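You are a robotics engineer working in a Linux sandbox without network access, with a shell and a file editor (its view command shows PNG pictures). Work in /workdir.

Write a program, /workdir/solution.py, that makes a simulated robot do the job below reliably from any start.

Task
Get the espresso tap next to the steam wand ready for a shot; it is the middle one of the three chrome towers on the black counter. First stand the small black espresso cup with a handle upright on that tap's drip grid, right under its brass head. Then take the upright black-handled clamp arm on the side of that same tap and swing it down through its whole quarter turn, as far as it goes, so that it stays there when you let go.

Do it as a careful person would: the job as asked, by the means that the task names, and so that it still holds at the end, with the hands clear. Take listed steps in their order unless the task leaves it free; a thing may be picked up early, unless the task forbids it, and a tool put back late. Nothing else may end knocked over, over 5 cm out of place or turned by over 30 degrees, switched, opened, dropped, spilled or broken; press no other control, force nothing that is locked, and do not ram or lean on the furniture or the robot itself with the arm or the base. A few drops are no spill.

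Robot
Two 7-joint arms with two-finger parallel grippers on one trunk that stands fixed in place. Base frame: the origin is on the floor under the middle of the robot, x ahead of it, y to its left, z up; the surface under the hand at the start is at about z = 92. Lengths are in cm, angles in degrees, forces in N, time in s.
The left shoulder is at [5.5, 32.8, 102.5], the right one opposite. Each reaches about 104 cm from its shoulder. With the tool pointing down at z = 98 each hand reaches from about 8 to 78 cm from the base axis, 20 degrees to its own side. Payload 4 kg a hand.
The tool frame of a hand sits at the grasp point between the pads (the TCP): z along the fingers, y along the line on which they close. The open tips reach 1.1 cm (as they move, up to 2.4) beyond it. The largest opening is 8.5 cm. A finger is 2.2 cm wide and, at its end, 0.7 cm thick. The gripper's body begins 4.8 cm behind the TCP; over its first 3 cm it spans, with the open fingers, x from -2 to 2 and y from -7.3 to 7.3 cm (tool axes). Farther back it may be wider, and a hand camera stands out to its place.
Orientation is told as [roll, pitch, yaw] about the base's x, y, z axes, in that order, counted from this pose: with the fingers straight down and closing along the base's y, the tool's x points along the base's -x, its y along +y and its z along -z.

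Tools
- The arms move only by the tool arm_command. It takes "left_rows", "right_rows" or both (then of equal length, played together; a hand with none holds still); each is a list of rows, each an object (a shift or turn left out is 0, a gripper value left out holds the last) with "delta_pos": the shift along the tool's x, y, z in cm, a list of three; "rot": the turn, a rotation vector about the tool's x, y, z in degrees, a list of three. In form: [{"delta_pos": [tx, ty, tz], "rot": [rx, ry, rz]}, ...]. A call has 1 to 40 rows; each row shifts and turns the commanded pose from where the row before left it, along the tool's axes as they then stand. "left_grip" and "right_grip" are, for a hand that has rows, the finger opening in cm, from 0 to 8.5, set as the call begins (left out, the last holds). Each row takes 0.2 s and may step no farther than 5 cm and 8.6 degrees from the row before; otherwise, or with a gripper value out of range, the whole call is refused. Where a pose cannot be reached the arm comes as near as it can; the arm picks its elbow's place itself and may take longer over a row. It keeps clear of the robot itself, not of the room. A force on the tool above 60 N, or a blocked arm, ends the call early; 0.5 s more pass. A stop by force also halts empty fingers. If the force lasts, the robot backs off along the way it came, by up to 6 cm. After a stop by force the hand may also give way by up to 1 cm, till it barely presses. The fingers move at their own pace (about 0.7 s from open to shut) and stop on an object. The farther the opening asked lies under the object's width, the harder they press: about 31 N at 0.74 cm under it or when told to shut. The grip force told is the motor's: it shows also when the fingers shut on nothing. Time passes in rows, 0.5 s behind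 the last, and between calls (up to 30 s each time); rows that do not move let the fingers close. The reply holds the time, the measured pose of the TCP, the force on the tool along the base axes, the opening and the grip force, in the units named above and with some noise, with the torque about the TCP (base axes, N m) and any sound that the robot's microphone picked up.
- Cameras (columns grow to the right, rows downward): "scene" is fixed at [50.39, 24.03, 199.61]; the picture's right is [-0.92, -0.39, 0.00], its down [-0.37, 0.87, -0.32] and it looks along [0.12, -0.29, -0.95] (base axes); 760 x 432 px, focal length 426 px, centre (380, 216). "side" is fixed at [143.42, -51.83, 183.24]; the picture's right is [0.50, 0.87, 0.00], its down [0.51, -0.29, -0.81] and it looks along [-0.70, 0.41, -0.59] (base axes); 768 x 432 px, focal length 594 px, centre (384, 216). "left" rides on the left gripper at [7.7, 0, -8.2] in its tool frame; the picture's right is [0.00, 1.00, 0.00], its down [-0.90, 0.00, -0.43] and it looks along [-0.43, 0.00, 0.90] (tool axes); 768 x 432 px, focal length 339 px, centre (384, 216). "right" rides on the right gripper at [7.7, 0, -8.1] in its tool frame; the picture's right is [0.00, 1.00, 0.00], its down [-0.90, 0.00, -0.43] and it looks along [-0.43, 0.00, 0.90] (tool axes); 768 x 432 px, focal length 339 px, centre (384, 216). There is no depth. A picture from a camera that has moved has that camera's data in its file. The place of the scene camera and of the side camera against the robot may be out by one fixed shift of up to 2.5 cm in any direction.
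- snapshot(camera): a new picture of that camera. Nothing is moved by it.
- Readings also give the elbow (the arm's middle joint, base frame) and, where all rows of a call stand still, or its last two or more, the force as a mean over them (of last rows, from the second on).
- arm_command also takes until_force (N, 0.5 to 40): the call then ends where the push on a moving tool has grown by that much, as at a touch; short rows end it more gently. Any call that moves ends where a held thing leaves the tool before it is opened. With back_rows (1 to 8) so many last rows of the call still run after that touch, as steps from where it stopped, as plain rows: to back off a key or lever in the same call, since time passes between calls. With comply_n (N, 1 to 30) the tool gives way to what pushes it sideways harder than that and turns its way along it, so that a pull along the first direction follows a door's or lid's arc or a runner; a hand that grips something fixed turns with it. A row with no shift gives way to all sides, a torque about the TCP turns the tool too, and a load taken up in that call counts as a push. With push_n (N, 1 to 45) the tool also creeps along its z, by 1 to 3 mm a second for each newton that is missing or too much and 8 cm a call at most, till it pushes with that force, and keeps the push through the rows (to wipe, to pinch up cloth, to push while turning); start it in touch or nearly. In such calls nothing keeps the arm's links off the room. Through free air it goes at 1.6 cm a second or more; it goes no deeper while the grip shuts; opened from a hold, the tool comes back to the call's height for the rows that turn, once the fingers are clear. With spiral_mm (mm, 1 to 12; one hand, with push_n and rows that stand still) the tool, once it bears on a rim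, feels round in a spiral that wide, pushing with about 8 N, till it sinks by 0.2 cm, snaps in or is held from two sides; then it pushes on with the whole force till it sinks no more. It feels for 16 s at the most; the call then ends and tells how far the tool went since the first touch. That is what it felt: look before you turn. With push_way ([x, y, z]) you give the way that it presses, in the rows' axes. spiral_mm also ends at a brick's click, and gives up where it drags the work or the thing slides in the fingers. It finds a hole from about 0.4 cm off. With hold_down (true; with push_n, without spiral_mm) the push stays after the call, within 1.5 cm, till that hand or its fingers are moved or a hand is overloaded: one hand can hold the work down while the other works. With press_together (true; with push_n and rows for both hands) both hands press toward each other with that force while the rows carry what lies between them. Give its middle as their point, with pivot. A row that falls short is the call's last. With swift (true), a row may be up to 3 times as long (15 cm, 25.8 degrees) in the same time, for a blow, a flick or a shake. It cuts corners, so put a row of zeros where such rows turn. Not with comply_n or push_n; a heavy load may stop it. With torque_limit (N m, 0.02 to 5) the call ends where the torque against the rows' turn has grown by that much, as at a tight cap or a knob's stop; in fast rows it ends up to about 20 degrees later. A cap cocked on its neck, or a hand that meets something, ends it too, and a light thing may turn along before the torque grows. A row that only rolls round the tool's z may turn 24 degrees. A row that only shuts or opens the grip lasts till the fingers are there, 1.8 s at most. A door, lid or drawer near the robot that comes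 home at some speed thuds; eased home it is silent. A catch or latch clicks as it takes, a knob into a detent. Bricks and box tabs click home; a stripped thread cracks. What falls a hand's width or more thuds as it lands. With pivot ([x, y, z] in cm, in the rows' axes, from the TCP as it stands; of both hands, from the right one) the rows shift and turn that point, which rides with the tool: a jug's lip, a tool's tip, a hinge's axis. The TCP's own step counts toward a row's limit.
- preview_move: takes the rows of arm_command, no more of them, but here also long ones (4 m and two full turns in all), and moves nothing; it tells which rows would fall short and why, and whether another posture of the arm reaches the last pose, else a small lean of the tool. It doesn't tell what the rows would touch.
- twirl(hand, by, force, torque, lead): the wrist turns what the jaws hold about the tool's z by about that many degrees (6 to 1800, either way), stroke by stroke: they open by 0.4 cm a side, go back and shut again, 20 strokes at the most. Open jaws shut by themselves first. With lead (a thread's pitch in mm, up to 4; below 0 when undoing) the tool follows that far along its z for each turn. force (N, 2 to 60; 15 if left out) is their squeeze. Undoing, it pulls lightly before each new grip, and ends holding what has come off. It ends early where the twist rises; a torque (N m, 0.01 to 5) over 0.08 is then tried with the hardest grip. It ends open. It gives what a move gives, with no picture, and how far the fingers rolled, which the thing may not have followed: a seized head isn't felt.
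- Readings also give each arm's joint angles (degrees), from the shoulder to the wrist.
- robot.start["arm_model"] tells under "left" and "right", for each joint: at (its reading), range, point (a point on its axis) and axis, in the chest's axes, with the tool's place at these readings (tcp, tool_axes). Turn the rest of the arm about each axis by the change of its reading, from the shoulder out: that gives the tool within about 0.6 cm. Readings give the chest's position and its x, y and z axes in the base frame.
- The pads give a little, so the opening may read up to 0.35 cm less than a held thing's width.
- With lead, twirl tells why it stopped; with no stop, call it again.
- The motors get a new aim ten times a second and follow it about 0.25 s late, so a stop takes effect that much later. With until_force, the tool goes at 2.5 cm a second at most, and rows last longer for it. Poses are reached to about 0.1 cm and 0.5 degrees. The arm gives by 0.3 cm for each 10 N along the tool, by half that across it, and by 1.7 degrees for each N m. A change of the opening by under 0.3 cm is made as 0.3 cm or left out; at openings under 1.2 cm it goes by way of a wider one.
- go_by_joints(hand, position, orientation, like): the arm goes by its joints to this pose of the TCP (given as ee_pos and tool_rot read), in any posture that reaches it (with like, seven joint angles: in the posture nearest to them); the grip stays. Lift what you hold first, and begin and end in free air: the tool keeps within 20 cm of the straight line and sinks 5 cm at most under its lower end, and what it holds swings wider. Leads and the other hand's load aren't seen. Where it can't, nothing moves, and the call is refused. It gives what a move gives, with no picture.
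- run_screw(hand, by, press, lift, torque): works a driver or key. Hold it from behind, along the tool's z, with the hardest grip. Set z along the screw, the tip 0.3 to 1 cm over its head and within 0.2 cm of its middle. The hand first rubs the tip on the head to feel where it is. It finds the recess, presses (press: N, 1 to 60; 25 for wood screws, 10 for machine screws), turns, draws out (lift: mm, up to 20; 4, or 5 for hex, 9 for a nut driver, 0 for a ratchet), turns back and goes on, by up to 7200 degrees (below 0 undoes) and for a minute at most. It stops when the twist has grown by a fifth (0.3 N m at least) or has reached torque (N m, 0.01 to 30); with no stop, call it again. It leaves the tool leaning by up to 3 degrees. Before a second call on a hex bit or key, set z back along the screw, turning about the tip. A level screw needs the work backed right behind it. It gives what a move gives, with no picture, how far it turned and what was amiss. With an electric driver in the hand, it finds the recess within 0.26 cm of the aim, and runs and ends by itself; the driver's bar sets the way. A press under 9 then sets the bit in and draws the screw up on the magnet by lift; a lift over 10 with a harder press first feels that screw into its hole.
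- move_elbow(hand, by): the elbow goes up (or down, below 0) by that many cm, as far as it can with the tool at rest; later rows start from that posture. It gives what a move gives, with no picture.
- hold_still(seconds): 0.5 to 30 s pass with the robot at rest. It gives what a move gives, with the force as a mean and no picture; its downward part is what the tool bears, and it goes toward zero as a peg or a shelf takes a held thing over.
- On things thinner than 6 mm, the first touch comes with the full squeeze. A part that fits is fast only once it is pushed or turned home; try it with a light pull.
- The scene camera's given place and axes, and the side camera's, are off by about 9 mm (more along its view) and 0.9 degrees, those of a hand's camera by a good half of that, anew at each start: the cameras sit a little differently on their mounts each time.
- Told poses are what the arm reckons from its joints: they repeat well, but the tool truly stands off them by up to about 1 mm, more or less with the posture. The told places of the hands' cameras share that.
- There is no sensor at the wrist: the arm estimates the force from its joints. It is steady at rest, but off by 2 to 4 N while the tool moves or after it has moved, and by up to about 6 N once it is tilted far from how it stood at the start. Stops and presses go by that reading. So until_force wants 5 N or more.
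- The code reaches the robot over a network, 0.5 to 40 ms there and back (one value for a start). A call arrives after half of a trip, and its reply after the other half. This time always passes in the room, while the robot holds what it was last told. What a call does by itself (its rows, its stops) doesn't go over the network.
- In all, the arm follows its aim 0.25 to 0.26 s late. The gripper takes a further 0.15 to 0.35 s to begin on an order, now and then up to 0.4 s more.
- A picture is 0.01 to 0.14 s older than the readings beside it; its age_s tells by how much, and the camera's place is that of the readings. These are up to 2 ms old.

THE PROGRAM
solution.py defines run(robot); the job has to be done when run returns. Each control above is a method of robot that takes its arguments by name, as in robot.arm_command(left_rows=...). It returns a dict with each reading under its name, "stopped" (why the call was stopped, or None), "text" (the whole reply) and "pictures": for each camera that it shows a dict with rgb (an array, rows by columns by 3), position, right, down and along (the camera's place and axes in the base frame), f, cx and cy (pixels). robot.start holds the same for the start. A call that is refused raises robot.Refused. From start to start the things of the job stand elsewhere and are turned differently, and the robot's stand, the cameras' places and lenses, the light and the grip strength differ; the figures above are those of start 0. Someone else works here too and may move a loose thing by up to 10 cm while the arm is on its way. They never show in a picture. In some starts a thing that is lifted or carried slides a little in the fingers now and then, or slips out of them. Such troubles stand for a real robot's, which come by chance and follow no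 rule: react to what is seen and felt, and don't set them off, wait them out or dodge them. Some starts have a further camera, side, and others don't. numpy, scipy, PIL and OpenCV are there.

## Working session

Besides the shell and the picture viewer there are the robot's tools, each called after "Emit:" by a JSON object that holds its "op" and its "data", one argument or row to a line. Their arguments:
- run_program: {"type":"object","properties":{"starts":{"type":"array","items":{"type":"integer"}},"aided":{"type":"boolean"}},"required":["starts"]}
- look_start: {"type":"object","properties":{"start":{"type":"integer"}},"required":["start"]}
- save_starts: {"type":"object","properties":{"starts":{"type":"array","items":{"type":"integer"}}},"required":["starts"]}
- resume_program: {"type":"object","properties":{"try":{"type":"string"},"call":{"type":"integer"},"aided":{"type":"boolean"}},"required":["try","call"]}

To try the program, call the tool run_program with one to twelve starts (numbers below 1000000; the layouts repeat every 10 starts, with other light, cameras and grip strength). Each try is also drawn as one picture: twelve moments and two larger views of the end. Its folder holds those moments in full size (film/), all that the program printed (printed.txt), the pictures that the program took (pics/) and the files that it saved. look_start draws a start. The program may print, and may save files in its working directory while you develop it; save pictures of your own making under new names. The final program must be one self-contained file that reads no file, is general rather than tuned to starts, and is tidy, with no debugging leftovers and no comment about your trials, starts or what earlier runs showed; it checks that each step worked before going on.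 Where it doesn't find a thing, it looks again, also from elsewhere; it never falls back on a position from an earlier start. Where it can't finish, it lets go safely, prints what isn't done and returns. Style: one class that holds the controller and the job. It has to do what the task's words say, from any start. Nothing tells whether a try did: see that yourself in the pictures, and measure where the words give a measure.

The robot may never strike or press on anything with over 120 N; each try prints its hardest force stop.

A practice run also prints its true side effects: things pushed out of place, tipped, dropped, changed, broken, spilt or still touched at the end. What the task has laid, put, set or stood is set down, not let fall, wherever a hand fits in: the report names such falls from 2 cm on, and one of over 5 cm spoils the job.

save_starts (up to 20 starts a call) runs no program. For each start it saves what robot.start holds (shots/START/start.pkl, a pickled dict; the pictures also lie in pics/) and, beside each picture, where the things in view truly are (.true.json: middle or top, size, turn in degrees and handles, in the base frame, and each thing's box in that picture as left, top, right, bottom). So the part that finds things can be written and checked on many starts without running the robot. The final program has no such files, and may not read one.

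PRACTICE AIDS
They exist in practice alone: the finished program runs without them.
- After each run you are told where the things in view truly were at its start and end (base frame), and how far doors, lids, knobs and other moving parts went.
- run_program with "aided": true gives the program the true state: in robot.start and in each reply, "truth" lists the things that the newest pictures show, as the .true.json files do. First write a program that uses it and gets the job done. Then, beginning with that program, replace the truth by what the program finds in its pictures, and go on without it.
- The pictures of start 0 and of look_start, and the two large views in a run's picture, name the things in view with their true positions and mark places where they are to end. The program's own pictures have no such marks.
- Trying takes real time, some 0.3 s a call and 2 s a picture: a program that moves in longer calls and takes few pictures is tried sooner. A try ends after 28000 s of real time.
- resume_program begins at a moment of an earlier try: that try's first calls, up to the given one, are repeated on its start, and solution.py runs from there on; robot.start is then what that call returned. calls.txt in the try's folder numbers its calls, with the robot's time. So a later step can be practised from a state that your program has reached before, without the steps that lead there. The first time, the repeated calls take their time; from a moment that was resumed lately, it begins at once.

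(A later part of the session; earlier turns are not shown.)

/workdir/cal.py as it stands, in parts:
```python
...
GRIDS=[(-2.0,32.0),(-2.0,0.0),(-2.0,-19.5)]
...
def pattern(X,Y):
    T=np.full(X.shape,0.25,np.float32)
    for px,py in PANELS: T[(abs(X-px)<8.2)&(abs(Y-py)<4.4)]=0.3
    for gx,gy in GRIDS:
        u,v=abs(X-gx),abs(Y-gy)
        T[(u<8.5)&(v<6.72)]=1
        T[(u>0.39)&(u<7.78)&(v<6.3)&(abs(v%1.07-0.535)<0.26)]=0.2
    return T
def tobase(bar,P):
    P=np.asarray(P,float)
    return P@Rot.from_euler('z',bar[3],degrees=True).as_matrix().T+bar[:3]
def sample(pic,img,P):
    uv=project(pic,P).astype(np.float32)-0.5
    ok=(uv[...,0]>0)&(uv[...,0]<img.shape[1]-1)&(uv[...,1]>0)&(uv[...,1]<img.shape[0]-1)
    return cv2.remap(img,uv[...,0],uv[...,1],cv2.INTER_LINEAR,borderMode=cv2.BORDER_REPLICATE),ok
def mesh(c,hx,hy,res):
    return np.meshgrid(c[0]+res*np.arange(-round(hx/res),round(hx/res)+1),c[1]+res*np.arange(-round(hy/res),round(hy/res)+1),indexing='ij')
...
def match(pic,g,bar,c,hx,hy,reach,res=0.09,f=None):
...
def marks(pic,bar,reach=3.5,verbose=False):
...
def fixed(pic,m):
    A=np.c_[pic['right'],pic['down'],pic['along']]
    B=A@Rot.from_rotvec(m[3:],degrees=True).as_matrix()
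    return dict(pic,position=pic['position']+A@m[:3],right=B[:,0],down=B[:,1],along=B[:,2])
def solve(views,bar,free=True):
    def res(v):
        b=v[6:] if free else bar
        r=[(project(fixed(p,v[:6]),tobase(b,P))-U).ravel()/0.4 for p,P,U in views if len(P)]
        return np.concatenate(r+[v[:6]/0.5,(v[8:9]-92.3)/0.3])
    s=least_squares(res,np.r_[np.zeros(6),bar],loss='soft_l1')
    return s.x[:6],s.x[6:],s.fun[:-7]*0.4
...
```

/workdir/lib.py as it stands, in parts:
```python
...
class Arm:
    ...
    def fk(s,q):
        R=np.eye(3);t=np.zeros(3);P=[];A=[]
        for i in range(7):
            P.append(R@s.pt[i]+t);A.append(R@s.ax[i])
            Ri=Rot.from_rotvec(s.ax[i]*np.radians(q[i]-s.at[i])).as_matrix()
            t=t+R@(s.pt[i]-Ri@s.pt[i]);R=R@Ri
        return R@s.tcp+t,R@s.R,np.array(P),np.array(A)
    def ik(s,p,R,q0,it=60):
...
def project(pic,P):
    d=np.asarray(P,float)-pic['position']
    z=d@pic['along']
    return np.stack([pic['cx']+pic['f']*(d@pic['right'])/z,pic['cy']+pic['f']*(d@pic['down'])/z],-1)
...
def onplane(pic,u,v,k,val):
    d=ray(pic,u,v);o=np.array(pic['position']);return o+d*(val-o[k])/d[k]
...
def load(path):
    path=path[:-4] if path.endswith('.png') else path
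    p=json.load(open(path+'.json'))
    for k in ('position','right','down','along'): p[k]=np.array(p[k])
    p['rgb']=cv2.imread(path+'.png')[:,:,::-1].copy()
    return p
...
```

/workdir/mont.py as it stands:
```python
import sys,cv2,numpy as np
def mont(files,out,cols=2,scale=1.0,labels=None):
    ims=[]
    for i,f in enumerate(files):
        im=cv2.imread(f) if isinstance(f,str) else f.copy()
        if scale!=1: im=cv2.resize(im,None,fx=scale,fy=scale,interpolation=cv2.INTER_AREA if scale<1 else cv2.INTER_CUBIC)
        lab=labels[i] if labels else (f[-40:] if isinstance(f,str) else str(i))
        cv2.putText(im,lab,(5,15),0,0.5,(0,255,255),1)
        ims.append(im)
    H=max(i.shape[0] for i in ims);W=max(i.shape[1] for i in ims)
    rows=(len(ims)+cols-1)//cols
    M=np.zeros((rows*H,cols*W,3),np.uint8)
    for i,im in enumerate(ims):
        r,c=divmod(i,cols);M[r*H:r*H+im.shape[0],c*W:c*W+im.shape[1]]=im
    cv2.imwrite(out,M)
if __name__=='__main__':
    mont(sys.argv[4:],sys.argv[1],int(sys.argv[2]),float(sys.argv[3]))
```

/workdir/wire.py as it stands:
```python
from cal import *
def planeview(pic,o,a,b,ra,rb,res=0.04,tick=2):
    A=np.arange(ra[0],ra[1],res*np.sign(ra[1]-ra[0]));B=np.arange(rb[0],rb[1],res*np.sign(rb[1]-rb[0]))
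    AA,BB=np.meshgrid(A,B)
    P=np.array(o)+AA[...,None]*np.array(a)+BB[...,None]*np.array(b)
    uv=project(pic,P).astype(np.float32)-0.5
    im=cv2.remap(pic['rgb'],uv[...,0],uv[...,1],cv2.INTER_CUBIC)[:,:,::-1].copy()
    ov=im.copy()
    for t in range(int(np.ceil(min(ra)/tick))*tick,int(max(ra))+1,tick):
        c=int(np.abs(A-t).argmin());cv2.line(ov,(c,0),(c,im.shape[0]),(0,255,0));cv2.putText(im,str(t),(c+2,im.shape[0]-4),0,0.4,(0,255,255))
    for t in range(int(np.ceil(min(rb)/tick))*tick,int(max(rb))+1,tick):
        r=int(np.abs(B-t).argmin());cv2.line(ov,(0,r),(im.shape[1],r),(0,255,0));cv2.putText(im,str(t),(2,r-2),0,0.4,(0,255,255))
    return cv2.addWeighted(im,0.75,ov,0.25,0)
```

View /workdir/v/m1.png

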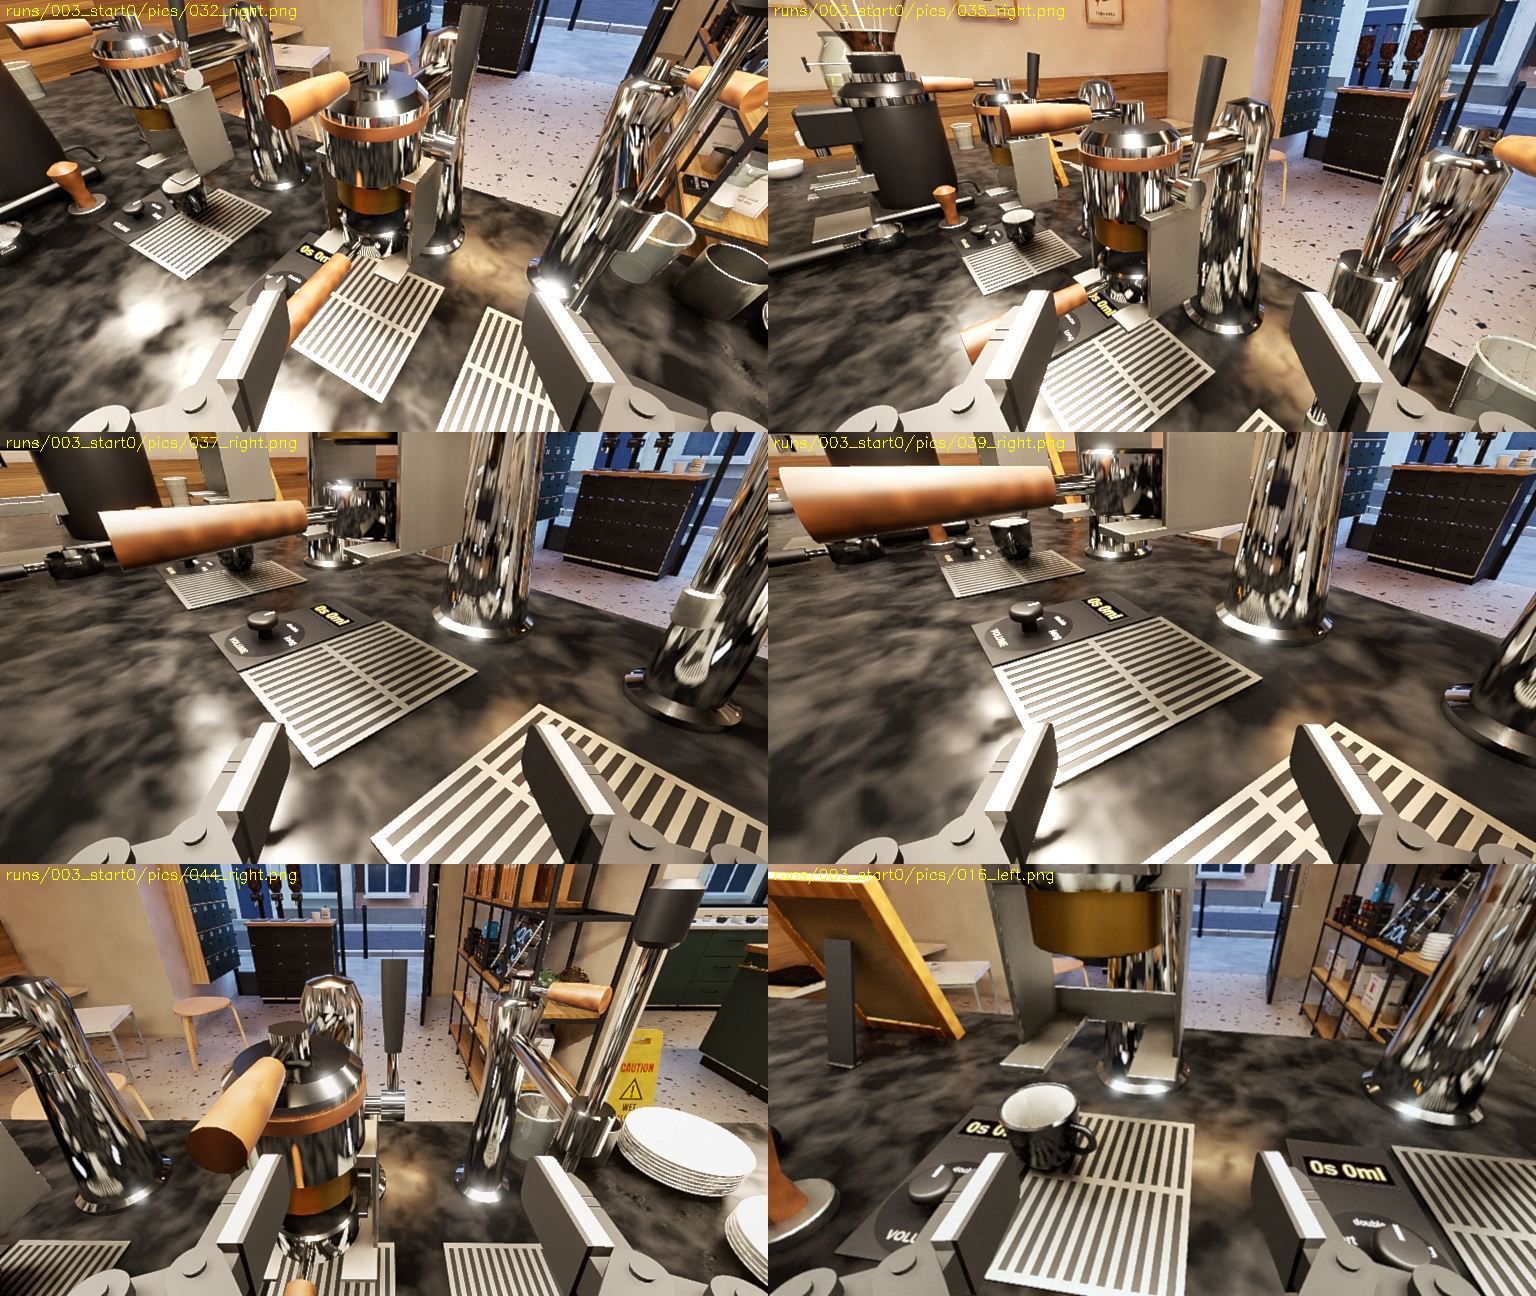

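```bash
cd /workdir; cat > t1.py <<'E'
from wire import *
import glob
np.set_printoptions(precision=2,suppress=True,linewidth=150)
bar=np.array([73,-8.5,92.3,0])
M={}
for h in('left','right'):
    V=[]
    fs=[f for r in('002','003') for f in sorted(glob.glob(f'runs/{r}_start0/pics/*_{h}.png')) if '000_' not in f]
    for f in fs:
        p=load(f)
        if p['along'][0]<0.3: continue
        v=(p,*marks(p,bar))
        if len(v[1])>=4: V.append(v);p['name']=f[5:8]+f[-14:-4]
    m,b,r=solve(V,bar,False)
    V2=[]
    for p,_,_ in V:
        P,U=marks(fixed(p,m),bar,reach=0.5); V2.append((p,P,U))
    V=V2
    for free in(False,True):
        m,b,r=solve(V,bar,free);print(h,m,b,np.sqrt((r**2).mean()),np.abs(r).max())
    def res(v):
        out=[]
        for p,P,U in V:
            q=dict(fixed(p,v[:6]));q['f']*=1+v[10];q['cx']+=v[12];q['cy']+=v[13]
            u=project(q,tobase(v[6:10],P));n=(u-[q['cx'],q['cy']])/q['f']
            u=u+n*q['f']*v[11]*(n**2).sum(1,keepdims=True)
            out.append((u-U).ravel())
        return np.concatenate(out)
    s=least_squares(res,np.r_[m,b,0,0,0,0],loss='soft_l1',f_scale=0.4);print('  full',s.x[:10],np.round(s.x[10:],4).tolist(),np.sqrt((s.fun**2).mean()))
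    print([(p['name'],len(P)) for p,P,U in V])
E
python3 t1.py
```

```text
left [ 0.59 -0.39 -0.5  -0.27  0.35  0.12] [73.  -8.5 92.3  0. ] 0.6036011683481335 1.9807099392889995
left [ 0.3  -0.43 -0.49 -0.4   0.5   0.1 ] [72.89 -8.31 92.32 -0.  ] 0.5366316848428544 2.365002223880481
  full [ 0.22 -0.58 -1.09  0.49  0.39  0.07 72.9  -8.23 92.39  0.06] [0.0079, 0.0032, -0.6221, -6.131] 0.496663835460672
[('002s/009_left', 18), ('002s/014_left', 16), ('002s/027_left', 11), ('002s/031_left', 16), ('003s/003_left', 21), ('003s/005_left', 19), ('003s/007_left', 14), ('003s/010_left', 9), ('003s/012_left', 10), ('003s/014_left', 11), ('003s/016_left', 4), ('003s/020_left', 5), ('003s/022_left', 5)]
right [-0.35 -0.36 -0.47 -0.25 -0.73 -0.08] [73.  -8.5 92.3  0. ] 1.064230573064444 3.469459948038889
right [-0.88 -0.52 -0.73 -0.65 -0.36  0.07] [72.6  -8.36 92.33 -0.3 ] 0.7859671421997246 3.342290842624436
  full [-0.89 -0.57 -0.6  -0.46 -0.29  0.03 72.63 -8.33 92.39 -0.22] [-0.0005, -0.0079, 0.5403, -1.088] 0.7623731127988796
[('002/012_right', 20), ('002/016_right', 21), ('002/018_right', 20), ('002/023_right', 12), ('003/028_right', 21), ('003/030_right', 18), ('003/032_right', 16), ('003/035_right', 12), ('003/037_right', 18), ('003/039_right', 10)]
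```

```bash
cd /workdir; cat > t2.py <<'E'
from wire import *
import glob
np.set_printoptions(precision=2,suppress=True,linewidth=150)
bar=np.array([73,-8.5,92.3,0])
M={'left':np.array([0.3,-0.43,-0.49,-0.4,0.5,0.1]),'right':np.array([-0.35,-0.36,-0.47,-0.25,-0.73,-0.08])}
out={};E={}
for h in('left','right'):
    fs=[f for r in('002','003') for f in sorted(glob.glob(f'runs/{r}_start0/pics/*_{h}.png')) if '000_' not in f]
    for f in fs:
        p=load(f)
        if p['along'][0]<0.3: continue
        P,U=marks(fixed(p,M[h]),bar,reach=0.7)
        if len(P)<9: out[f]=fixed(p,M[h]);continue
        s=least_squares(lambda m:np.r_[(project(fixed(p,m),tobase(bar,P))-U).ravel(),(m-M[h])*0.1],M[h],loss='soft_l1',f_scale=0.3)
        print(f[5:8],f[-14:-4],len(P),s.x,round(np.sqrt((s.fun[:-6]**2).mean()),2),p['age_s'])
        q=out[f]=fixed(p,s.x)
        for a,u in zip(P,U): E.setdefault(tuple(a[:2]),[]).append((onplane(q,*u,2,92.3)-tobase(bar,a))[:2])
for k in sorted(E,key=lambda k:(k[1],k[0])): print(np.array(k),len(E[k]),np.median(E[k],0))
pickle.dump(out,open('calpics.pkl','wb'))
E
python3 t2.py
```

```text
002 s/009_left 18 [ 0.35 -0.71 -0.28 -0.68  0.67  0.1 ] 0.34 0.118
002 s/014_left 16 [ 0.5  -0.7  -0.37 -0.66  0.44  0.12] 0.34 0.126
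002 s/027_left 11 [ 0.48 -0.7  -0.34 -0.78  0.57  0.15] 0.4 0.099
002 s/031_left 16 [ 0.13 -0.37 -0.2  -0.27  0.61  0.05] 0.17 0.097
003 s/003_left 21 [ 0.69 -0.74 -0.55 -0.6   0.36  0.15] 0.27 0.103
003 s/005_left 19 [ 0.81 -0.73 -0.46 -0.71  0.09  0.09] 0.35 0.105
003 s/007_left 14 [ 0.36 -0.67 -0.49 -0.49  0.56  0.03] 0.39 0.109
003 s/010_left 9 [ 0.85 -0.9  -0.4  -1.05  0.22  0.35] 0.41 0.113
003 s/012_left 10 [ 0.96 -0.77 -0.43 -0.85 -0.08  0.43] 0.74 0.1
003 s/014_left 11 [ 0.69 -0.61 -0.42 -0.67  0.27  0.25] 0.61 0.105
002 /012_right 20 [-0.58 -0.96 -0.29 -1.01 -0.75 -0.37] 0.36 0.113
002 /016_right 21 [-0.48 -0.96 -0.24 -0.96 -0.75 -0.08] 0.36 0.103
002 /018_right 20 [-0.49 -1.   -0.27 -1.05 -0.72 -0.13] 0.36 0.121
002 /023_right 12 [-0.55 -0.44 -0.62 -0.15 -0.47 -0.04] 0.33 0.119
003 /028_right 20 [-0.44 -1.24 -0.42 -1.02 -0.67 -0.04] 0.32 0.098
003 /030_right 18 [-0.2  -0.83 -0.34 -0.73 -0.57  0.09] 0.48 0.111
003 /032_right 16 [-0.41 -0.82 -0.35 -0.9  -0.54 -0.13] 0.37 0.097
003 /035_right 12 [-0.29 -0.17 -0.15 -0.3  -0.79 -0.08] 0.18 0.123
003 /037_right 18 [-0.4  -0.48 -0.56 -0.49 -0.52 -0.18] 0.48 0.115
003 /039_right 10 [-0.33 -0.14 -0.25  0.07 -0.86 -0.16] 0.66 0.1
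[ -9.  -24.5] 5 [-0.   -0.05]
[ -2.  -24.5] 6 [ 0.   -0.03]
[  5.  -24.5] 8 [-0.01 -0.01]
[ -9.  -19.5] 7 [-0.01 -0.01]
[ -2.  -19.5] 10 [0.   0.02]
[  5.  -19.5] 10 [0.   0.04]
[ -9.  -14.5] 8 [-0.02  0.05]
[ -2.  -14.5] 11 [0.   0.07]
[  5.  -14.5] 10 [0.02 0.1 ]
[-9. -5.] 12 [-0.02 -0.06]
[-2. -5.] 18 [-0.   -0.06]
[ 5. -5.] 14 [ 0.01 -0.05]
[-9.  0.] 11 [ 0. -0.]
[-2.  0.] 18 [-0.02  0.  ]
[5. 0.] 13 [0.02 0.01]
[-9.  5.] 9 [-0.02  0.05]
[-2.  5.] 12 [-0.01  0.08]
[5. 5.] 14 [0.02 0.11]
[-9. 27.] 18 [-0.02 -0.03]
[-2. 27.] 18 [-0.01 -0.06]
[ 5. 27.] 18 [ 0.03 -0.09]
[-9. 32.] 17 [-0.02  0.03]
[-2. 32.] 11 [-0.01  0.02]
[ 5. 32.] 16 [ 0.04 -0.05]
[-9. 37.] 11 [-0.01  0.1 ]
[ 5. 37.] 7 [0.07 0.01]
```

```bash
cd /workdir; sed -i 's/T\[(u<8.5)&(v<6.72)\]=1/T[(u<8.5)\&(v<6.8)]=1/; s/T\[(u>0.39)&(u<7.78)&(v<6.3)&(abs(v%1.07-0.535)<0.26)\]=0.2/T[(u>0.4)\&(u<7.8)\&(v<6.4)\&(abs(v%1.0833-0.5417)<0.265)]=0.2/' cal.py; grep -n "6.8" cal.py; python3 t2.py | cut -c1-80 | awk 'NR<=20 || NR%3==0'; python3 t1.py | grep -v "^\[("
```

```text
10:        T[(u<8.5)&(v<6.8)]=1
002 s/009_left 18 [ 0.47 -0.63 -0.36 -0.57  0.51  0.12] 0.14 0.118
002 s/014_left 16 [ 0.46 -0.59 -0.35 -0.53  0.51  0.11] 0.13 0.126
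002 s/027_left 11 [ 0.63 -0.66 -0.41 -0.7   0.36  0.18] 0.17 0.099
002 s/031_left 16 [ 0.19 -0.39 -0.39 -0.27  0.6   0.07] 0.11 0.097
003 s/003_left 21 [ 0.62 -0.61 -0.51 -0.47  0.43  0.16] 0.11 0.103
003 s/005_left 19 [ 0.63 -0.59 -0.43 -0.54  0.27  0.07] 0.16 0.105
003 s/007_left 14 [ 0.48 -0.59 -0.45 -0.37  0.47  0.09] 0.19 0.109
003 s/010_left 10 [ 1.06 -1.   -0.43 -1.18 -0.02  0.4 ] 0.27 0.113
003 s/012_left 11 [ 0.77 -0.57 -0.47 -0.56  0.17  0.24] 0.57 0.1
003 s/014_left 11 [ 0.76 -0.6  -0.46 -0.64  0.2   0.25] 0.48 0.105
002 /012_right 20 [-0.59 -0.84 -0.31 -0.86 -0.73 -0.38] 0.26 0.113
002 /016_right 21 [-0.55 -0.86 -0.27 -0.84 -0.67 -0.1 ] 0.26 0.103
002 /018_right 20 [-0.51 -0.87 -0.28 -0.89 -0.7  -0.13] 0.27 0.121
002 /023_right 13 [-0.24 -0.63 -0.46 -0.36 -0.75 -0.02] 0.24 0.119
003 /028_right 19 [-0.47 -1.1  -0.42 -0.88 -0.63 -0.04] 0.17 0.098
003 /030_right 18 [-0.2  -0.86 -0.37 -0.77 -0.55  0.07] 0.4 0.111
003 /032_right 16 [-0.38 -0.64 -0.34 -0.7  -0.58 -0.17] 0.21 0.097
003 /035_right 12 [-0.35 -0.31 -0.31 -0.4  -0.69 -0.12] 0.11 0.123
003 /037_right 17 [-0.4  -0.48 -0.56 -0.48 -0.52 -0.2 ] 0.27 0.115
[ -9.  -24.5] 5 [-0.   -0.01]
[ -2.  -24.5] 6 [0.01 0.  ]
[ -2.  -19.5] 10 [0.   0.01]
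[ -2.  -14.5] 11 [-0.    0.01]
[-2. -5.] 17 [-0.   -0.01]
[-2.  0.] 16 [-0.01 -0.  ]
[-2.  5.] 11 [-0.01  0.01]
[-2. 27.] 18 [-0.01 -0.02]
[-2. 32.] 11 [-0.01 -0.  ]
[ 5. 37.] 6 [ 0.07 -0.07]
left [ 0.66 -0.38 -0.51 -0.26  0.29  0.11] [73.  -8.5 92.3  0. ] 0.5271982459101636 2.069304369933775
left [ 0.34 -0.36 -0.47 -0.36  0.45  0.09] [72.89 -8.31 92.28  0.01] 0.4329542149043212 2.2060009127821445
  full [ 0.29 -0.53 -0.93  0.49  0.17  0.07 72.91 -8.23 92.36  0.06] [0.006, -0.0021, -1.6122, -5.7885] 0.4094510418816089
right [-0.36 -0.35 -0.48 -0.23 -0.72 -0.1 ] [73.  -8.5 92.3  0. ] 1.0184072345350221 3.029567348671293
right [-0.9  -0.49 -0.73 -0.63 -0.34  0.05] [72.59 -8.35 92.32 -0.3 ] 0.7236541762485657 3.2722779060939047
  full [-0.91 -0.53 -0.59 -0.45 -0.2   0.02 72.62 -8.33 92.37 -0.24] [-0.0007, -0.0086, 0.939, -0.9801] 0.6864952281604686
```

```bash
cd /workdir; python3 - <<'E'
from wire import *
from mont import mont
C=pickle.load(open('calpics.pkl','rb'))
g=lambda r,n:[v for k,v in C.items() if r+'_start0' in k and n+'_' in k.split('/')[-1]][0]
o=np.array([73,-8.5,0.])
ex,ey,ez=np.eye(3)
ims=[planeview(g('003','035'),o-6.2*ey,ex,ez,(-18,10),(129,100),0.055),
 planeview(g('003','035'),o,ex,ez,(-18,10),(129,100),0.055),
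 planeview(g('003','044'),o,ey,ez,(10,-18),(129,100),0.055),
 planeview(g('003','037'),o,ex,ez,(-18,10),(111,92),0.055),
 planeview(g('003','037'),o-5*ey,ex,ez,(-18,10),(111,92),0.055),
 planeview(g('002','009'),o+32*ey-2.5*ex,ey,ez,(14,-14),(119,100),0.055),
 ]
mont(ims,'v/m1.png',3,1,['y=-6.2','y=0','x=0','y=0','y=-5','x=-2.5'])
E
```

```text
(no output)
```

View /workdir/v/m1.png

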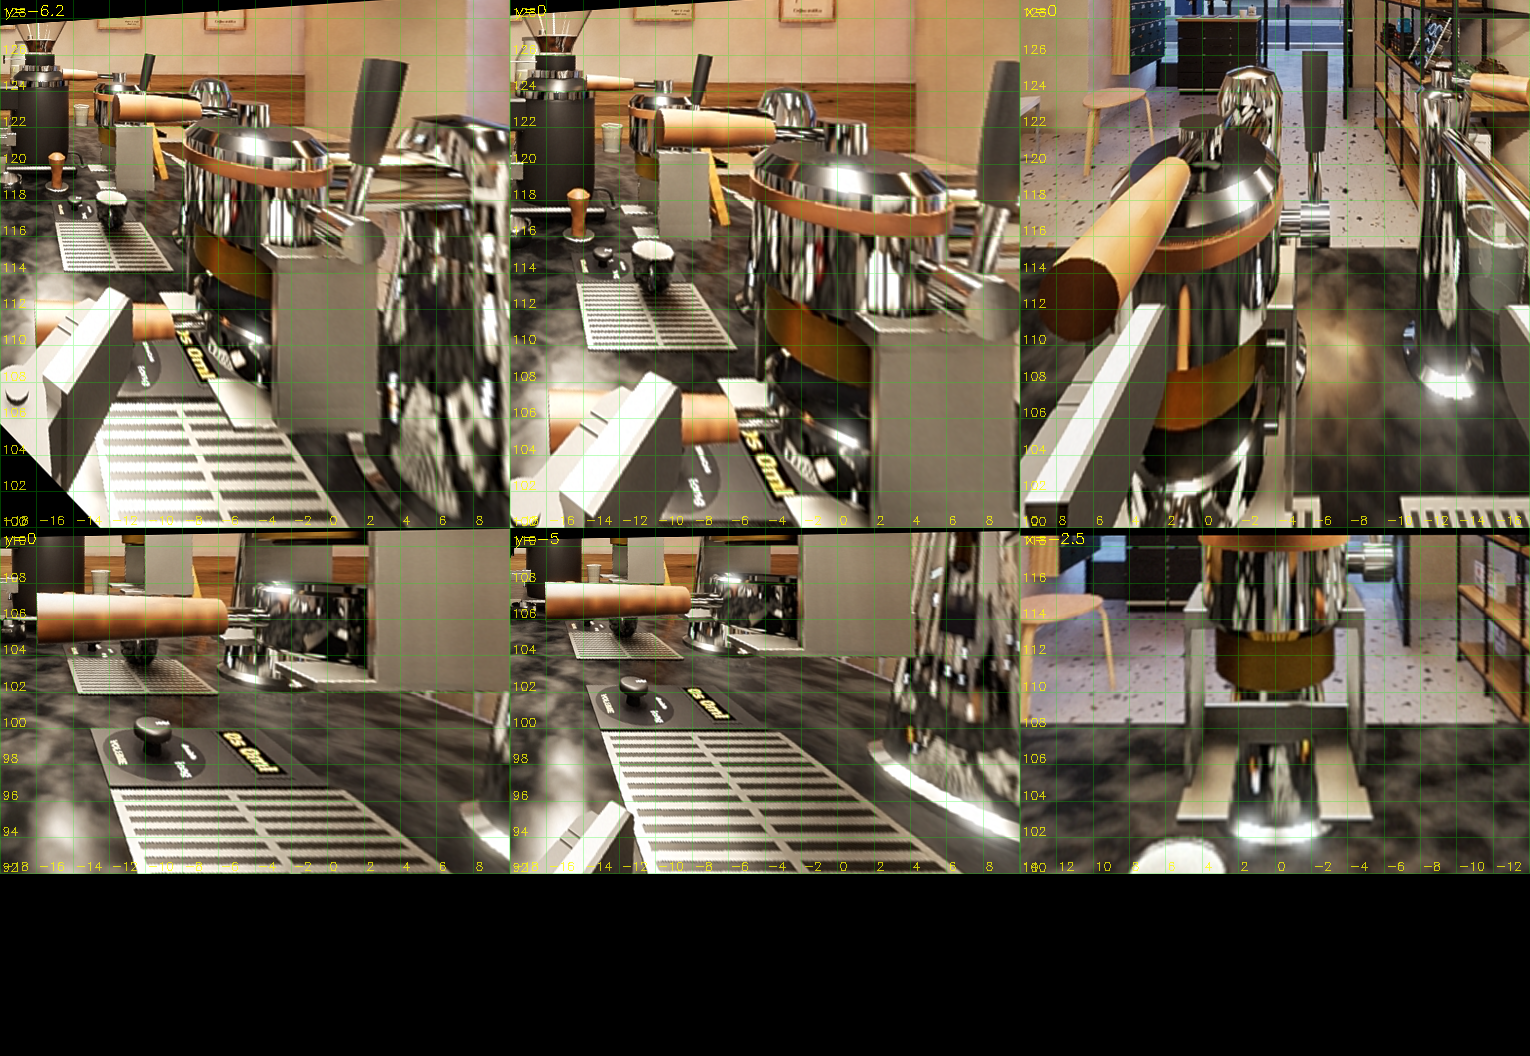

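```bash
cd /workdir; cat > t3.py <<'E'
from lib import *
np.set_printoptions(precision=1,suppress=True,linewidth=150)
st=pickle.load(open('shots/0/start.pkl','rb'))
import re
A={h:Arm(st,h) for h in('left','right')}
for run in('002','003'):
  last={}
  for l in open(f'runs/{run}_start0/printed.txt'):
    m=re.match(r'(left|right) \[.*?\] ([\d.]+) (.*?) (\[.*?\]) (\[.*?\]) (\[.*?\])',l)
    if not m: continue
    h=m[1];q=np.array(eval(m[5]));a=A[h]
    p,R,P,_=a.fk(q)
    if h in last:
        q0=last[h];p0,R0_,_,_=a.fk(q0);qq=q0
        rv=Rot.from_matrix(R0_.T@R).as_rotvec()
        for t in np.linspace(0,1,60)[1:]:
            n=a.ik(p0+(p-p0)*t,R0_@Rot.from_rotvec(rv*t).as_matrix(),qq)
            if n is not None: qq=n
        print(h[0],'fkerr',round(np.linalg.norm(p-eval(m[4])),2),q,qq,P[3],a.fk(qq)[2][3])
    last[h]=q
E
python3 t3.py
```

```text
l fkerr 0.09 [-48.  -38.4 -46.6 145.   44.4 -20.9 -66.6] [-36.4 -33.4 -42.7 142.3  32.8 -10.4 -53.5] [-12.2  13.8 135.2] [-13.3  19.6 137.4]
r fkerr 0.11 [-56.3 -43.9 -83.3 144.9 -31.6 -35.5 -19.6] [-48.9 -38.9 -76.2 143.  -35.2 -28.7  -9.3] [-11.3  -8.9 132.3] [-12.4 -13.4 134.8]
l fkerr 0.07 [-52.  -38.3 -49.5 145.1  42.7 -23.3 -65.6] [-48.  -38.4 -46.6 145.   44.4 -20.9 -66.6] [-10.9  12.6 135.2] [-12.2  13.8 135.2]
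r fkerr 0.08 [-56.4 -44.  -83.  144.7 -30.9 -35.2 -20.1] [-56.3 -43.9 -83.3 144.9 -31.6 -35.5 -19.6] [-11.3  -8.9 132.3] [-11.3  -8.9 132.3]
r fkerr 0.1 [-56.9 -44.1 -82.  144.8 -27.3 -34.9 -22.6] [-56.4 -44.  -83.  144.7 -30.9 -35.2 -20.1] [-11.1  -8.7 132.2] [-11.3  -8.9 132.3]
r fkerr 0.12 [-57.2 -43.8 -82.1 144.9 -27.  -35.3 -22.7] [-56.9 -44.1 -82.  144.8 -27.3 -34.9 -22.6] [-10.9  -8.7 132.4] [-11.1  -8.7 132.2]
r fkerr 0.04 [-112.8  -24.9  -97.4   57.7  -29.1   71.3    2. ] [-114.   -22.7 -103.4   57.7  -23.7   69.9   -0.7] [ 12.  -15.6 140.4] [ 11.7 -17.1 141. ]
l fkerr 0.09 [-54.6 -37.1 -52.4 144.9  37.7 -24.5 -60.9] [-52.  -38.3 -49.5 145.1  42.7 -23.3 -65.6] [ -9.5  12.4 135.7] [-10.9  12.6 135.2]
l fkerr 0.05 [-71.3 -36.8 -99.3 127.1 -84.1 -29.6  33.1] [-70.5 -58.9 -78.  127.   19.8  -0.4 -76.4] [ -3.4   9.1 135.8] [ -7.1  -0.9 123.7]
l fkerr 0.07 [ 97.8 -61.   43.4 127.1  47.   22.7  -9.1] [100.3 -62.9  41.9 127.1  53.4  25.7 -15.3] [ 11.7  69.2 123.3] [ 13.4  69.6 122. ]
r fkerr 0.1 [-23.6 -44.6 -41.4 140.5 -37.  -12.4   8.3] [-24.5 -45.2 -41.2 140.5 -32.6 -11.7   3.9] [-21.6 -21.7 132.1] [-21.7 -21.1 131.8]
l fkerr 0.05 [119.1 -48.4  65.7 130.2  51.1 -11.   -7. ] [118.9 -48.2  65.8 130.2  52.1 -11.2  -8.1] [ 21.9  59.7 130.8] [ 21.8  59.7 131. ]
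r fkerr 0.09 [-25.4 -47.3 -34.7 132.5  10.7  -0.9  54.2] [-25.4 -47.3 -34.7 132.5   9.2  -0.9  55.7] [-22.4 -20.2 130.7] [-22.4 -20.2 130.7]
r fkerr 0.09 [-24.8 -46.8 -34.3 132.6  11.3  -1.2  54.7] [-24.8 -46.8 -34.3 132.6  11.2  -1.2  54.7] [-22.3 -20.6 131. ] [-22.3 -20.6 131. ]
l fkerr 0.06 [-56.3 -18.5 -95.1 105.6  49.5  32.5 -80.9] [-56.4 -18.3 -95.5 105.6  50.   32.7 -81.3] [ -2.7  22.1 142.2] [ -2.6  22.2 142.2]
l fkerr 0.04 [-99.2 -26.8 -86.2 135.6  50.  -58.9 -54.3] [-99.3 -29.4 -84.  135.6  51.2 -61.5 -57. ] [  8.   13.5 139.7] [  8.4  11.9 138.8]
l fkerr 0.03 [ -88.8  -85.4  -45.3  113.6   89.4  -57.2 -158. ] [-71.  -44.9 -85.6 113.2  30.7   9.3 -79.4] [  4.4  -8.9 105.4] [ -4.9   4.9 131.8]
l fkerr 0.08 [-102.8 -101.7  -25.6  107.4   89.7  -78.  -175.3] [ -90.1  -91.1  -44.2  108.6   97.7  -57.2 -172.9] [14.6 -7.2 93.7] [  5.4  -9.  101.2]
l fkerr 0.07 [-101.3 -101.1  -27.9  107.6   90.4  -75.7 -175.1] [-102.8 -101.7  -25.6  107.4   89.7  -78.  -175.3] [13.5 -7.5 94.1] [14.6 -7.2 93.7]
l fkerr 0.08 [-105.4 -107.5  -52.   131.7   48.4  -63.6 -142. ] [-112.7 -115.2  -40.2  131.9   50.4  -73.8 -151.7] [15.9 -5.7 89.3] [20.  -2.2 84.2]
l fkerr 0.04 [ -94.1  -89.1  -40.6  112.8   85.8  -64.3 -158.4] [ -94.4  -89.4  -40.2  112.8   85.6  -64.8 -158.4] [  8.4  -9.  102.7] [  8.6  -9.  102.5]
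l fkerr 0.04 [-104.3  -91.1  -26.    97.8   92.2  -81.5 -175.3] [ -96.   -86.9  -37.6  101.1   97.3  -67.9 -172.8] [ 15.8  -7.9 101.4] [  9.8  -8.9 104.4]
l fkerr 0.09 [-104.3  -91.   -26.1   97.8   92.2  -81.4 -175.2] [-104.3  -91.1  -26.    97.8   92.2  -81.5 -175.3] [ 15.8  -7.9 101.5] [ 15.8  -7.9 101.4]
l fkerr 0.09 [-109.9  -76.5  -18.8   81.3   94.5  -94.9 -175.1] [-104.3  -91.   -26.1   97.8   92.2  -81.4 -175.2] [ 19.4  -5.7 112.1] [ 15.8  -7.9 101.5]
l fkerr 0.05 [ -95.   -47.2  -21.5   96.1  114.1  -99.2 -132.1] [-103.8  -49.7  -18.5   96.2  108.8 -108.1 -128.5] [  8.2   2.  130.9] [ 13.2   1.6 129.5]
r fkerr 0.11 [-26.6 -15.8 -47.  119.2 -43.3   8.3  33. ] [-24.  -15.1 -45.6 119.2 -35.    7.4  25. ] [ -4.9 -28.3 142.8] [ -4.7 -29.  143. ]
r fkerr 0.1 [ 90.  -28.7  68.5 126.8  -9.7  -9.8  36.6] [ 90.8 -29.6  68.3 126.8 -16.4 -10.1  43.6] [  7.  -52.7 139.7] [  7.2 -53.2 139.4]
r fkerr 0.03 [107.7 -73.7  77.6 112.3  14.2   8.9  55.7] [107.7 -73.6  77.7 112.3  13.5   8.9  56.4] [ 19.2 -71.  114.9] [ 19.2 -71.  114.9]
r fkerr 0.05 [110.9 -86.7  93.7 119.5  24.8  -0.2  64.2] [110.9 -86.7  93.7 119.5  23.8  -0.2  65.2] [ 22.1 -71.8 105.5] [ 22.1 -71.8 105.5]
r fkerr 0.1 [116.4 -91.4  92.3 110.5  26.4   8.6  66. ] [116.4 -91.4  92.3 110.5  26.1   8.6  66.2] [ 25.8 -70.1 102.1] [ 25.8 -70.1 102.1]
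r fkerr 0.07 [107.4 -70.   88.  125.4  17.   -8.4  54.9] [107.4 -70.1  87.9 125.4  16.2  -8.4  55.7] [ 18.9 -70.2 117.5] [ 18.9 -70.2 117.4]
r fkerr 0.07 [102.1 -28.5  78.2 125.7 -13.4 -21.1  39.8] [101.9 -28.1  78.4 125.7 -12.1 -21.   38.3] [ 11.1 -51.9 139.7] [ 11.  -51.6 139.9]
r fkerr 0.06 [157.5 -19.  111.5 122.2 -51.8 -62.4  50.3] [158.7 -17.9 113.8 122.2 -51.7 -61.1  49.3] [ 18.7 -36.7 142.4] [ 18.1 -36.1 142.7]
```

```bash
cd /workdir; python3 - <<'E'
from wire import *
from mont import mont
C=pickle.load(open('calpics.pkl','rb'))
g=lambda r,n:[v for k,v in C.items() if r+'_start0' in k and n+'_' in k.split('/')[-1]][0]
ex,ey,ez=np.eye(3)
c=np.array([73.48,29.64,92.3])
hd=np.array([np.cos(np.radians(-107)),np.sin(np.radians(-107)),0])
ims=[]
for r,n in(('003','016'),('003','007'),('003','014')):
    ims.append(planeview(g(r,n),c,hd,ez,(-5,7),(9,-3),0.03,1))
for r,n in(('003','016'),('003','007'),('003','014')):
    ims.append(planeview(g(r,n),c+5.55*ez,ey,ex,(6,-6),(6,-6),0.03,1))
p=g('003','039');d=c-p['position'];d[2]=0;d/=np.linalg.norm(d)
ims.append(planeview(p,c,np.cross(d,ez),ez,(-6,6),(9,-3),0.03,1))
o=np.array([73,-8.5,92.3])
ims.append(planeview(g('002','012'),o,ey,ex,(10,-30),(26,-14),0.1,2))
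mont(ims,'v/m1.png',4,1,['']*8)
p=g('002','005');print(onplane(p,384,380,2,92)-o,[onplane(p,u,v,2,92)-o for u,v in((140,255),(160,175),(40,255))])
p=g('003','037');print('wand tip ray',[onplane(p,u,v,1,-28)-o for u,v in((640,250),(635,240),(700,175))])
p=g('002','012');print('wand',[onplane(p,u,v,0,73)-o for u,v in((512,232),(520,135))])
p=g('003','044');print('wand top',[onplane(p,u,v,0,73)-o for u,v in((660,15),(703,25),(650,20),(660,80))])
E
```

```text
Traceback (most recent call last):
  File "<stdin>", line 18, in <module>
  File "<stdin>", line 4, in <lambda>
IndexError: list index out of range
```

View /workdir/v/m1.png

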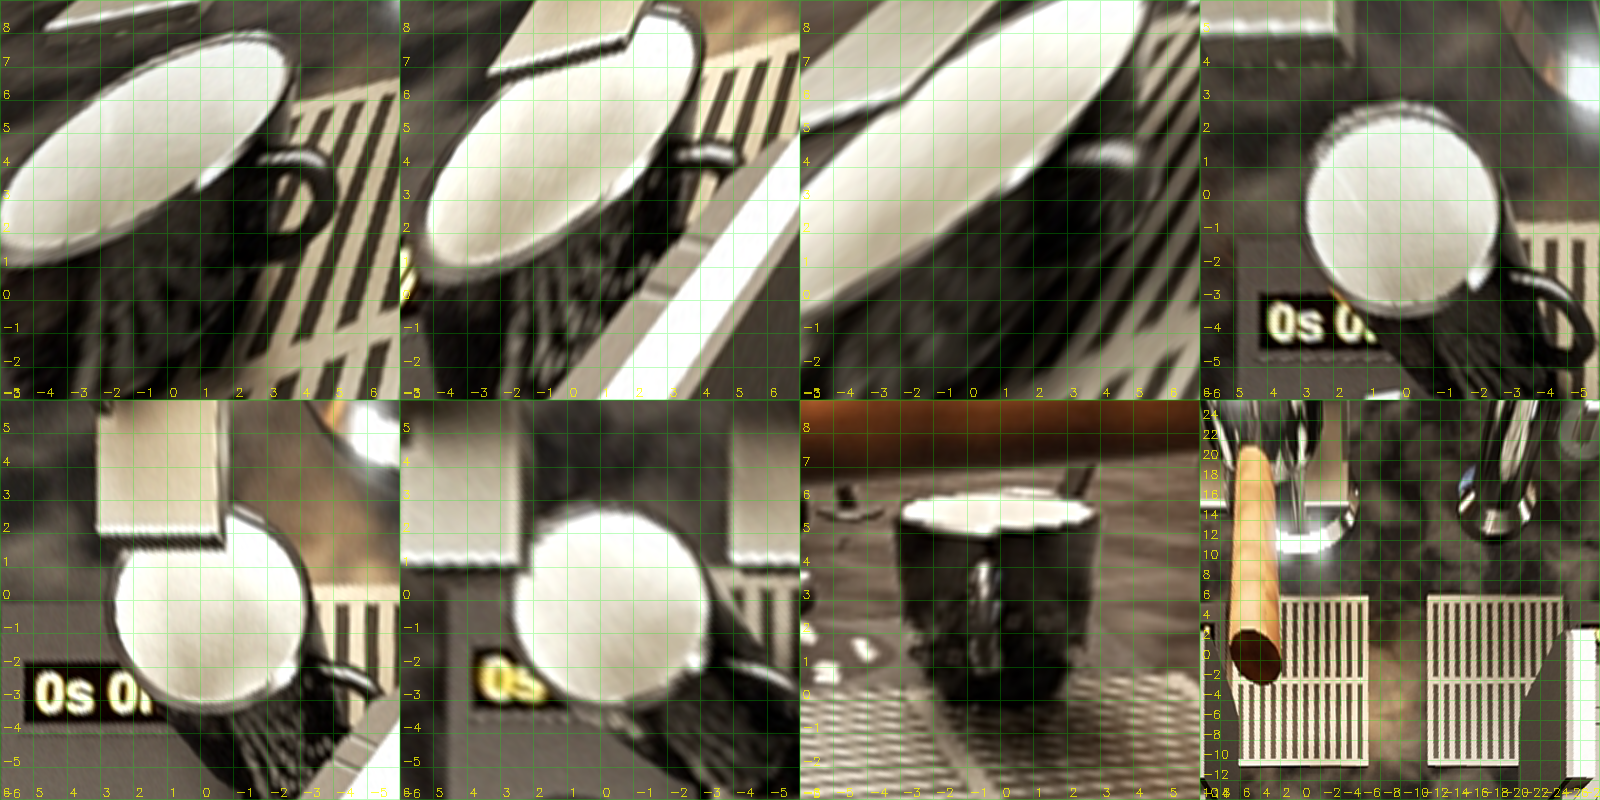

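```bash
cd /workdir; cat > t4.py <<'E'
from cal import *
import glob,time
def spot(pic):
    res=0.18
    X,Y=mesh((70,10),45,125,res)
    g=pic['rgb'].astype(np.float32).mean(2)
    I,ok=sample(pic,g,np.stack([X,Y,0*X+92.3],-1))
    I=cv2.blur(I,(1,7))
    rib=np.clip((I-np.maximum(np.roll(I,3,1),np.roll(I,-3,1)))/(I+20)/0.06-0.3,0,1)*ok
    F=cv2.blur(rib,(6,6))
    F=np.minimum(F,np.minimum(np.roll(F,6,1),np.roll(F,-6,1)))[::4,::4]
    F=np.clip(F/0.2,0,1).astype(np.float32)
    X,Y=X[::4,::4],Y[::4,::4]
    U,V=mesh((-2,6),24,42,4*res)
    out=[]
    for yaw in range(-20,21,2):
        c,s=np.cos(np.radians(yaw)),np.sin(np.radians(yaw))
        u,v=c*U+s*V,c*V-s*U
        T=sum(((abs(u-gx)<7.8)&(abs(v-gy)<5.6)) for gx,gy in GRIDS).astype(np.float32)
        S=cv2.matchTemplate(F,T,cv2.TM_CCOEFF_NORMED)
        i,j=np.unravel_index(S.argmax(),S.shape)
        S2=S.copy();S2[max(0,i-10):i+10,max(0,j-10):j+10]=0
        out.append((S[i,j],S2.max(),X[i,j]-U[0,0],Y[i,j]-V[0,0],yaw))
    return max(out),F
if __name__=='__main__':
  np.set_printoptions(precision=2,suppress=True)
  for s in range(20):
    st=pickle.load(open(f'shots/{s}/start.pkl','rb'))
    tr=[t for f in glob.glob(f'shots/{s}/pics/*.true.json') for t in json.load(open(f))['things'] if 'drip' in t['name']][0]['top']
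    l=f'{s:2d}'
    for c in('scene','side'):
        t=time.time();o,F=spot(st['pictures'][c])
        l+=f' | {c} {o[0]:.2f} {o[1]:.2f} err {o[2]-tr[0]:6.1f} {o[3]-tr[1]:6.1f} {o[4]:3d}'
    print(l,round(time.time()-t,2))
E
python3 t4.py
```

```text
 0 | scene 0.65 0.44 err   -3.5   -1.5   0 | side 0.72 0.38 err   -3.5    1.3  -2 0.04
 1 | scene 0.77 0.38 err    0.8   -2.0  -2 | side 0.58 0.40 err    0.1    0.1  -2 0.04
 2 | scene 0.65 0.35 err   -2.0    1.9   0 | side 0.71 0.42 err   -0.6   -0.9   0 0.04
 3 | scene 0.63 0.36 err    0.8   -1.4   0 | side 0.61 0.39 err    1.6    0.0   2 0.04
 4 | scene 0.60 0.37 err   -2.8    0.5   0 | side 1.00 1.00 err   21.6   82.6 -14 0.04
 5 | scene 0.71 0.37 err   -2.8   -0.4   0 | side 0.81 0.45 err   -1.4   -1.1   0 0.04
 6 | scene 0.66 0.36 err   -2.8    0.9   0 | side 0.69 0.40 err    0.1    0.2  -2 0.04
 7 | scene 0.79 0.41 err    2.2    4.5   2 | side 0.68 0.45 err    0.1    1.7   2 0.04
 8 | scene 0.64 0.36 err    1.6    0.2   0 | side 0.71 0.38 err    0.1   -0.5   0 0.04
 9 | scene 0.65 0.42 err   -0.6   -1.1   0 | side 0.69 0.36 err    0.1    0.4   2 0.04
10 | scene 0.62 0.40 err   -0.6    1.3   0 | side 0.44 0.40 err    0.1    0.6   0 0.04
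11 | scene 0.69 0.40 err    0.8   -0.6   2 | side 0.79 0.43 err   -2.1   -0.6   0 0.04
12 | scene 0.65 0.37 err    0.8    1.9   2 | side 0.77 0.41 err    0.8    2.7  -2 0.04
13 | scene 0.67 0.38 err   -0.6    0.0   0 | side 0.65 0.42 err   -0.6   -3.6   0 0.04
14 | scene 0.68 0.40 err    0.0   -0.2   0 | side 0.53 0.36 err   -1.4    1.2   0 0.04
15 | scene 0.71 0.38 err    2.9    2.5   4 | side 0.74 0.39 err    1.5   -1.1   2 0.04
16 | scene 0.64 0.34 err    0.1    0.9   0 | side 0.69 0.39 err   -1.4    0.2   0 0.04
17 | scene 0.66 0.38 err   -2.1    3.1   0 | side 0.76 0.41 err    0.8   -1.9   2 0.04
18 | scene 0.70 0.36 err    0.1   -0.5   2 | side 0.72 0.35 err   -1.3    0.2   2 0.04
19 | scene 0.63 0.39 err    1.5   -3.9   0 | side 0.75 0.41 err    0.8   -0.3   0 0.04
```

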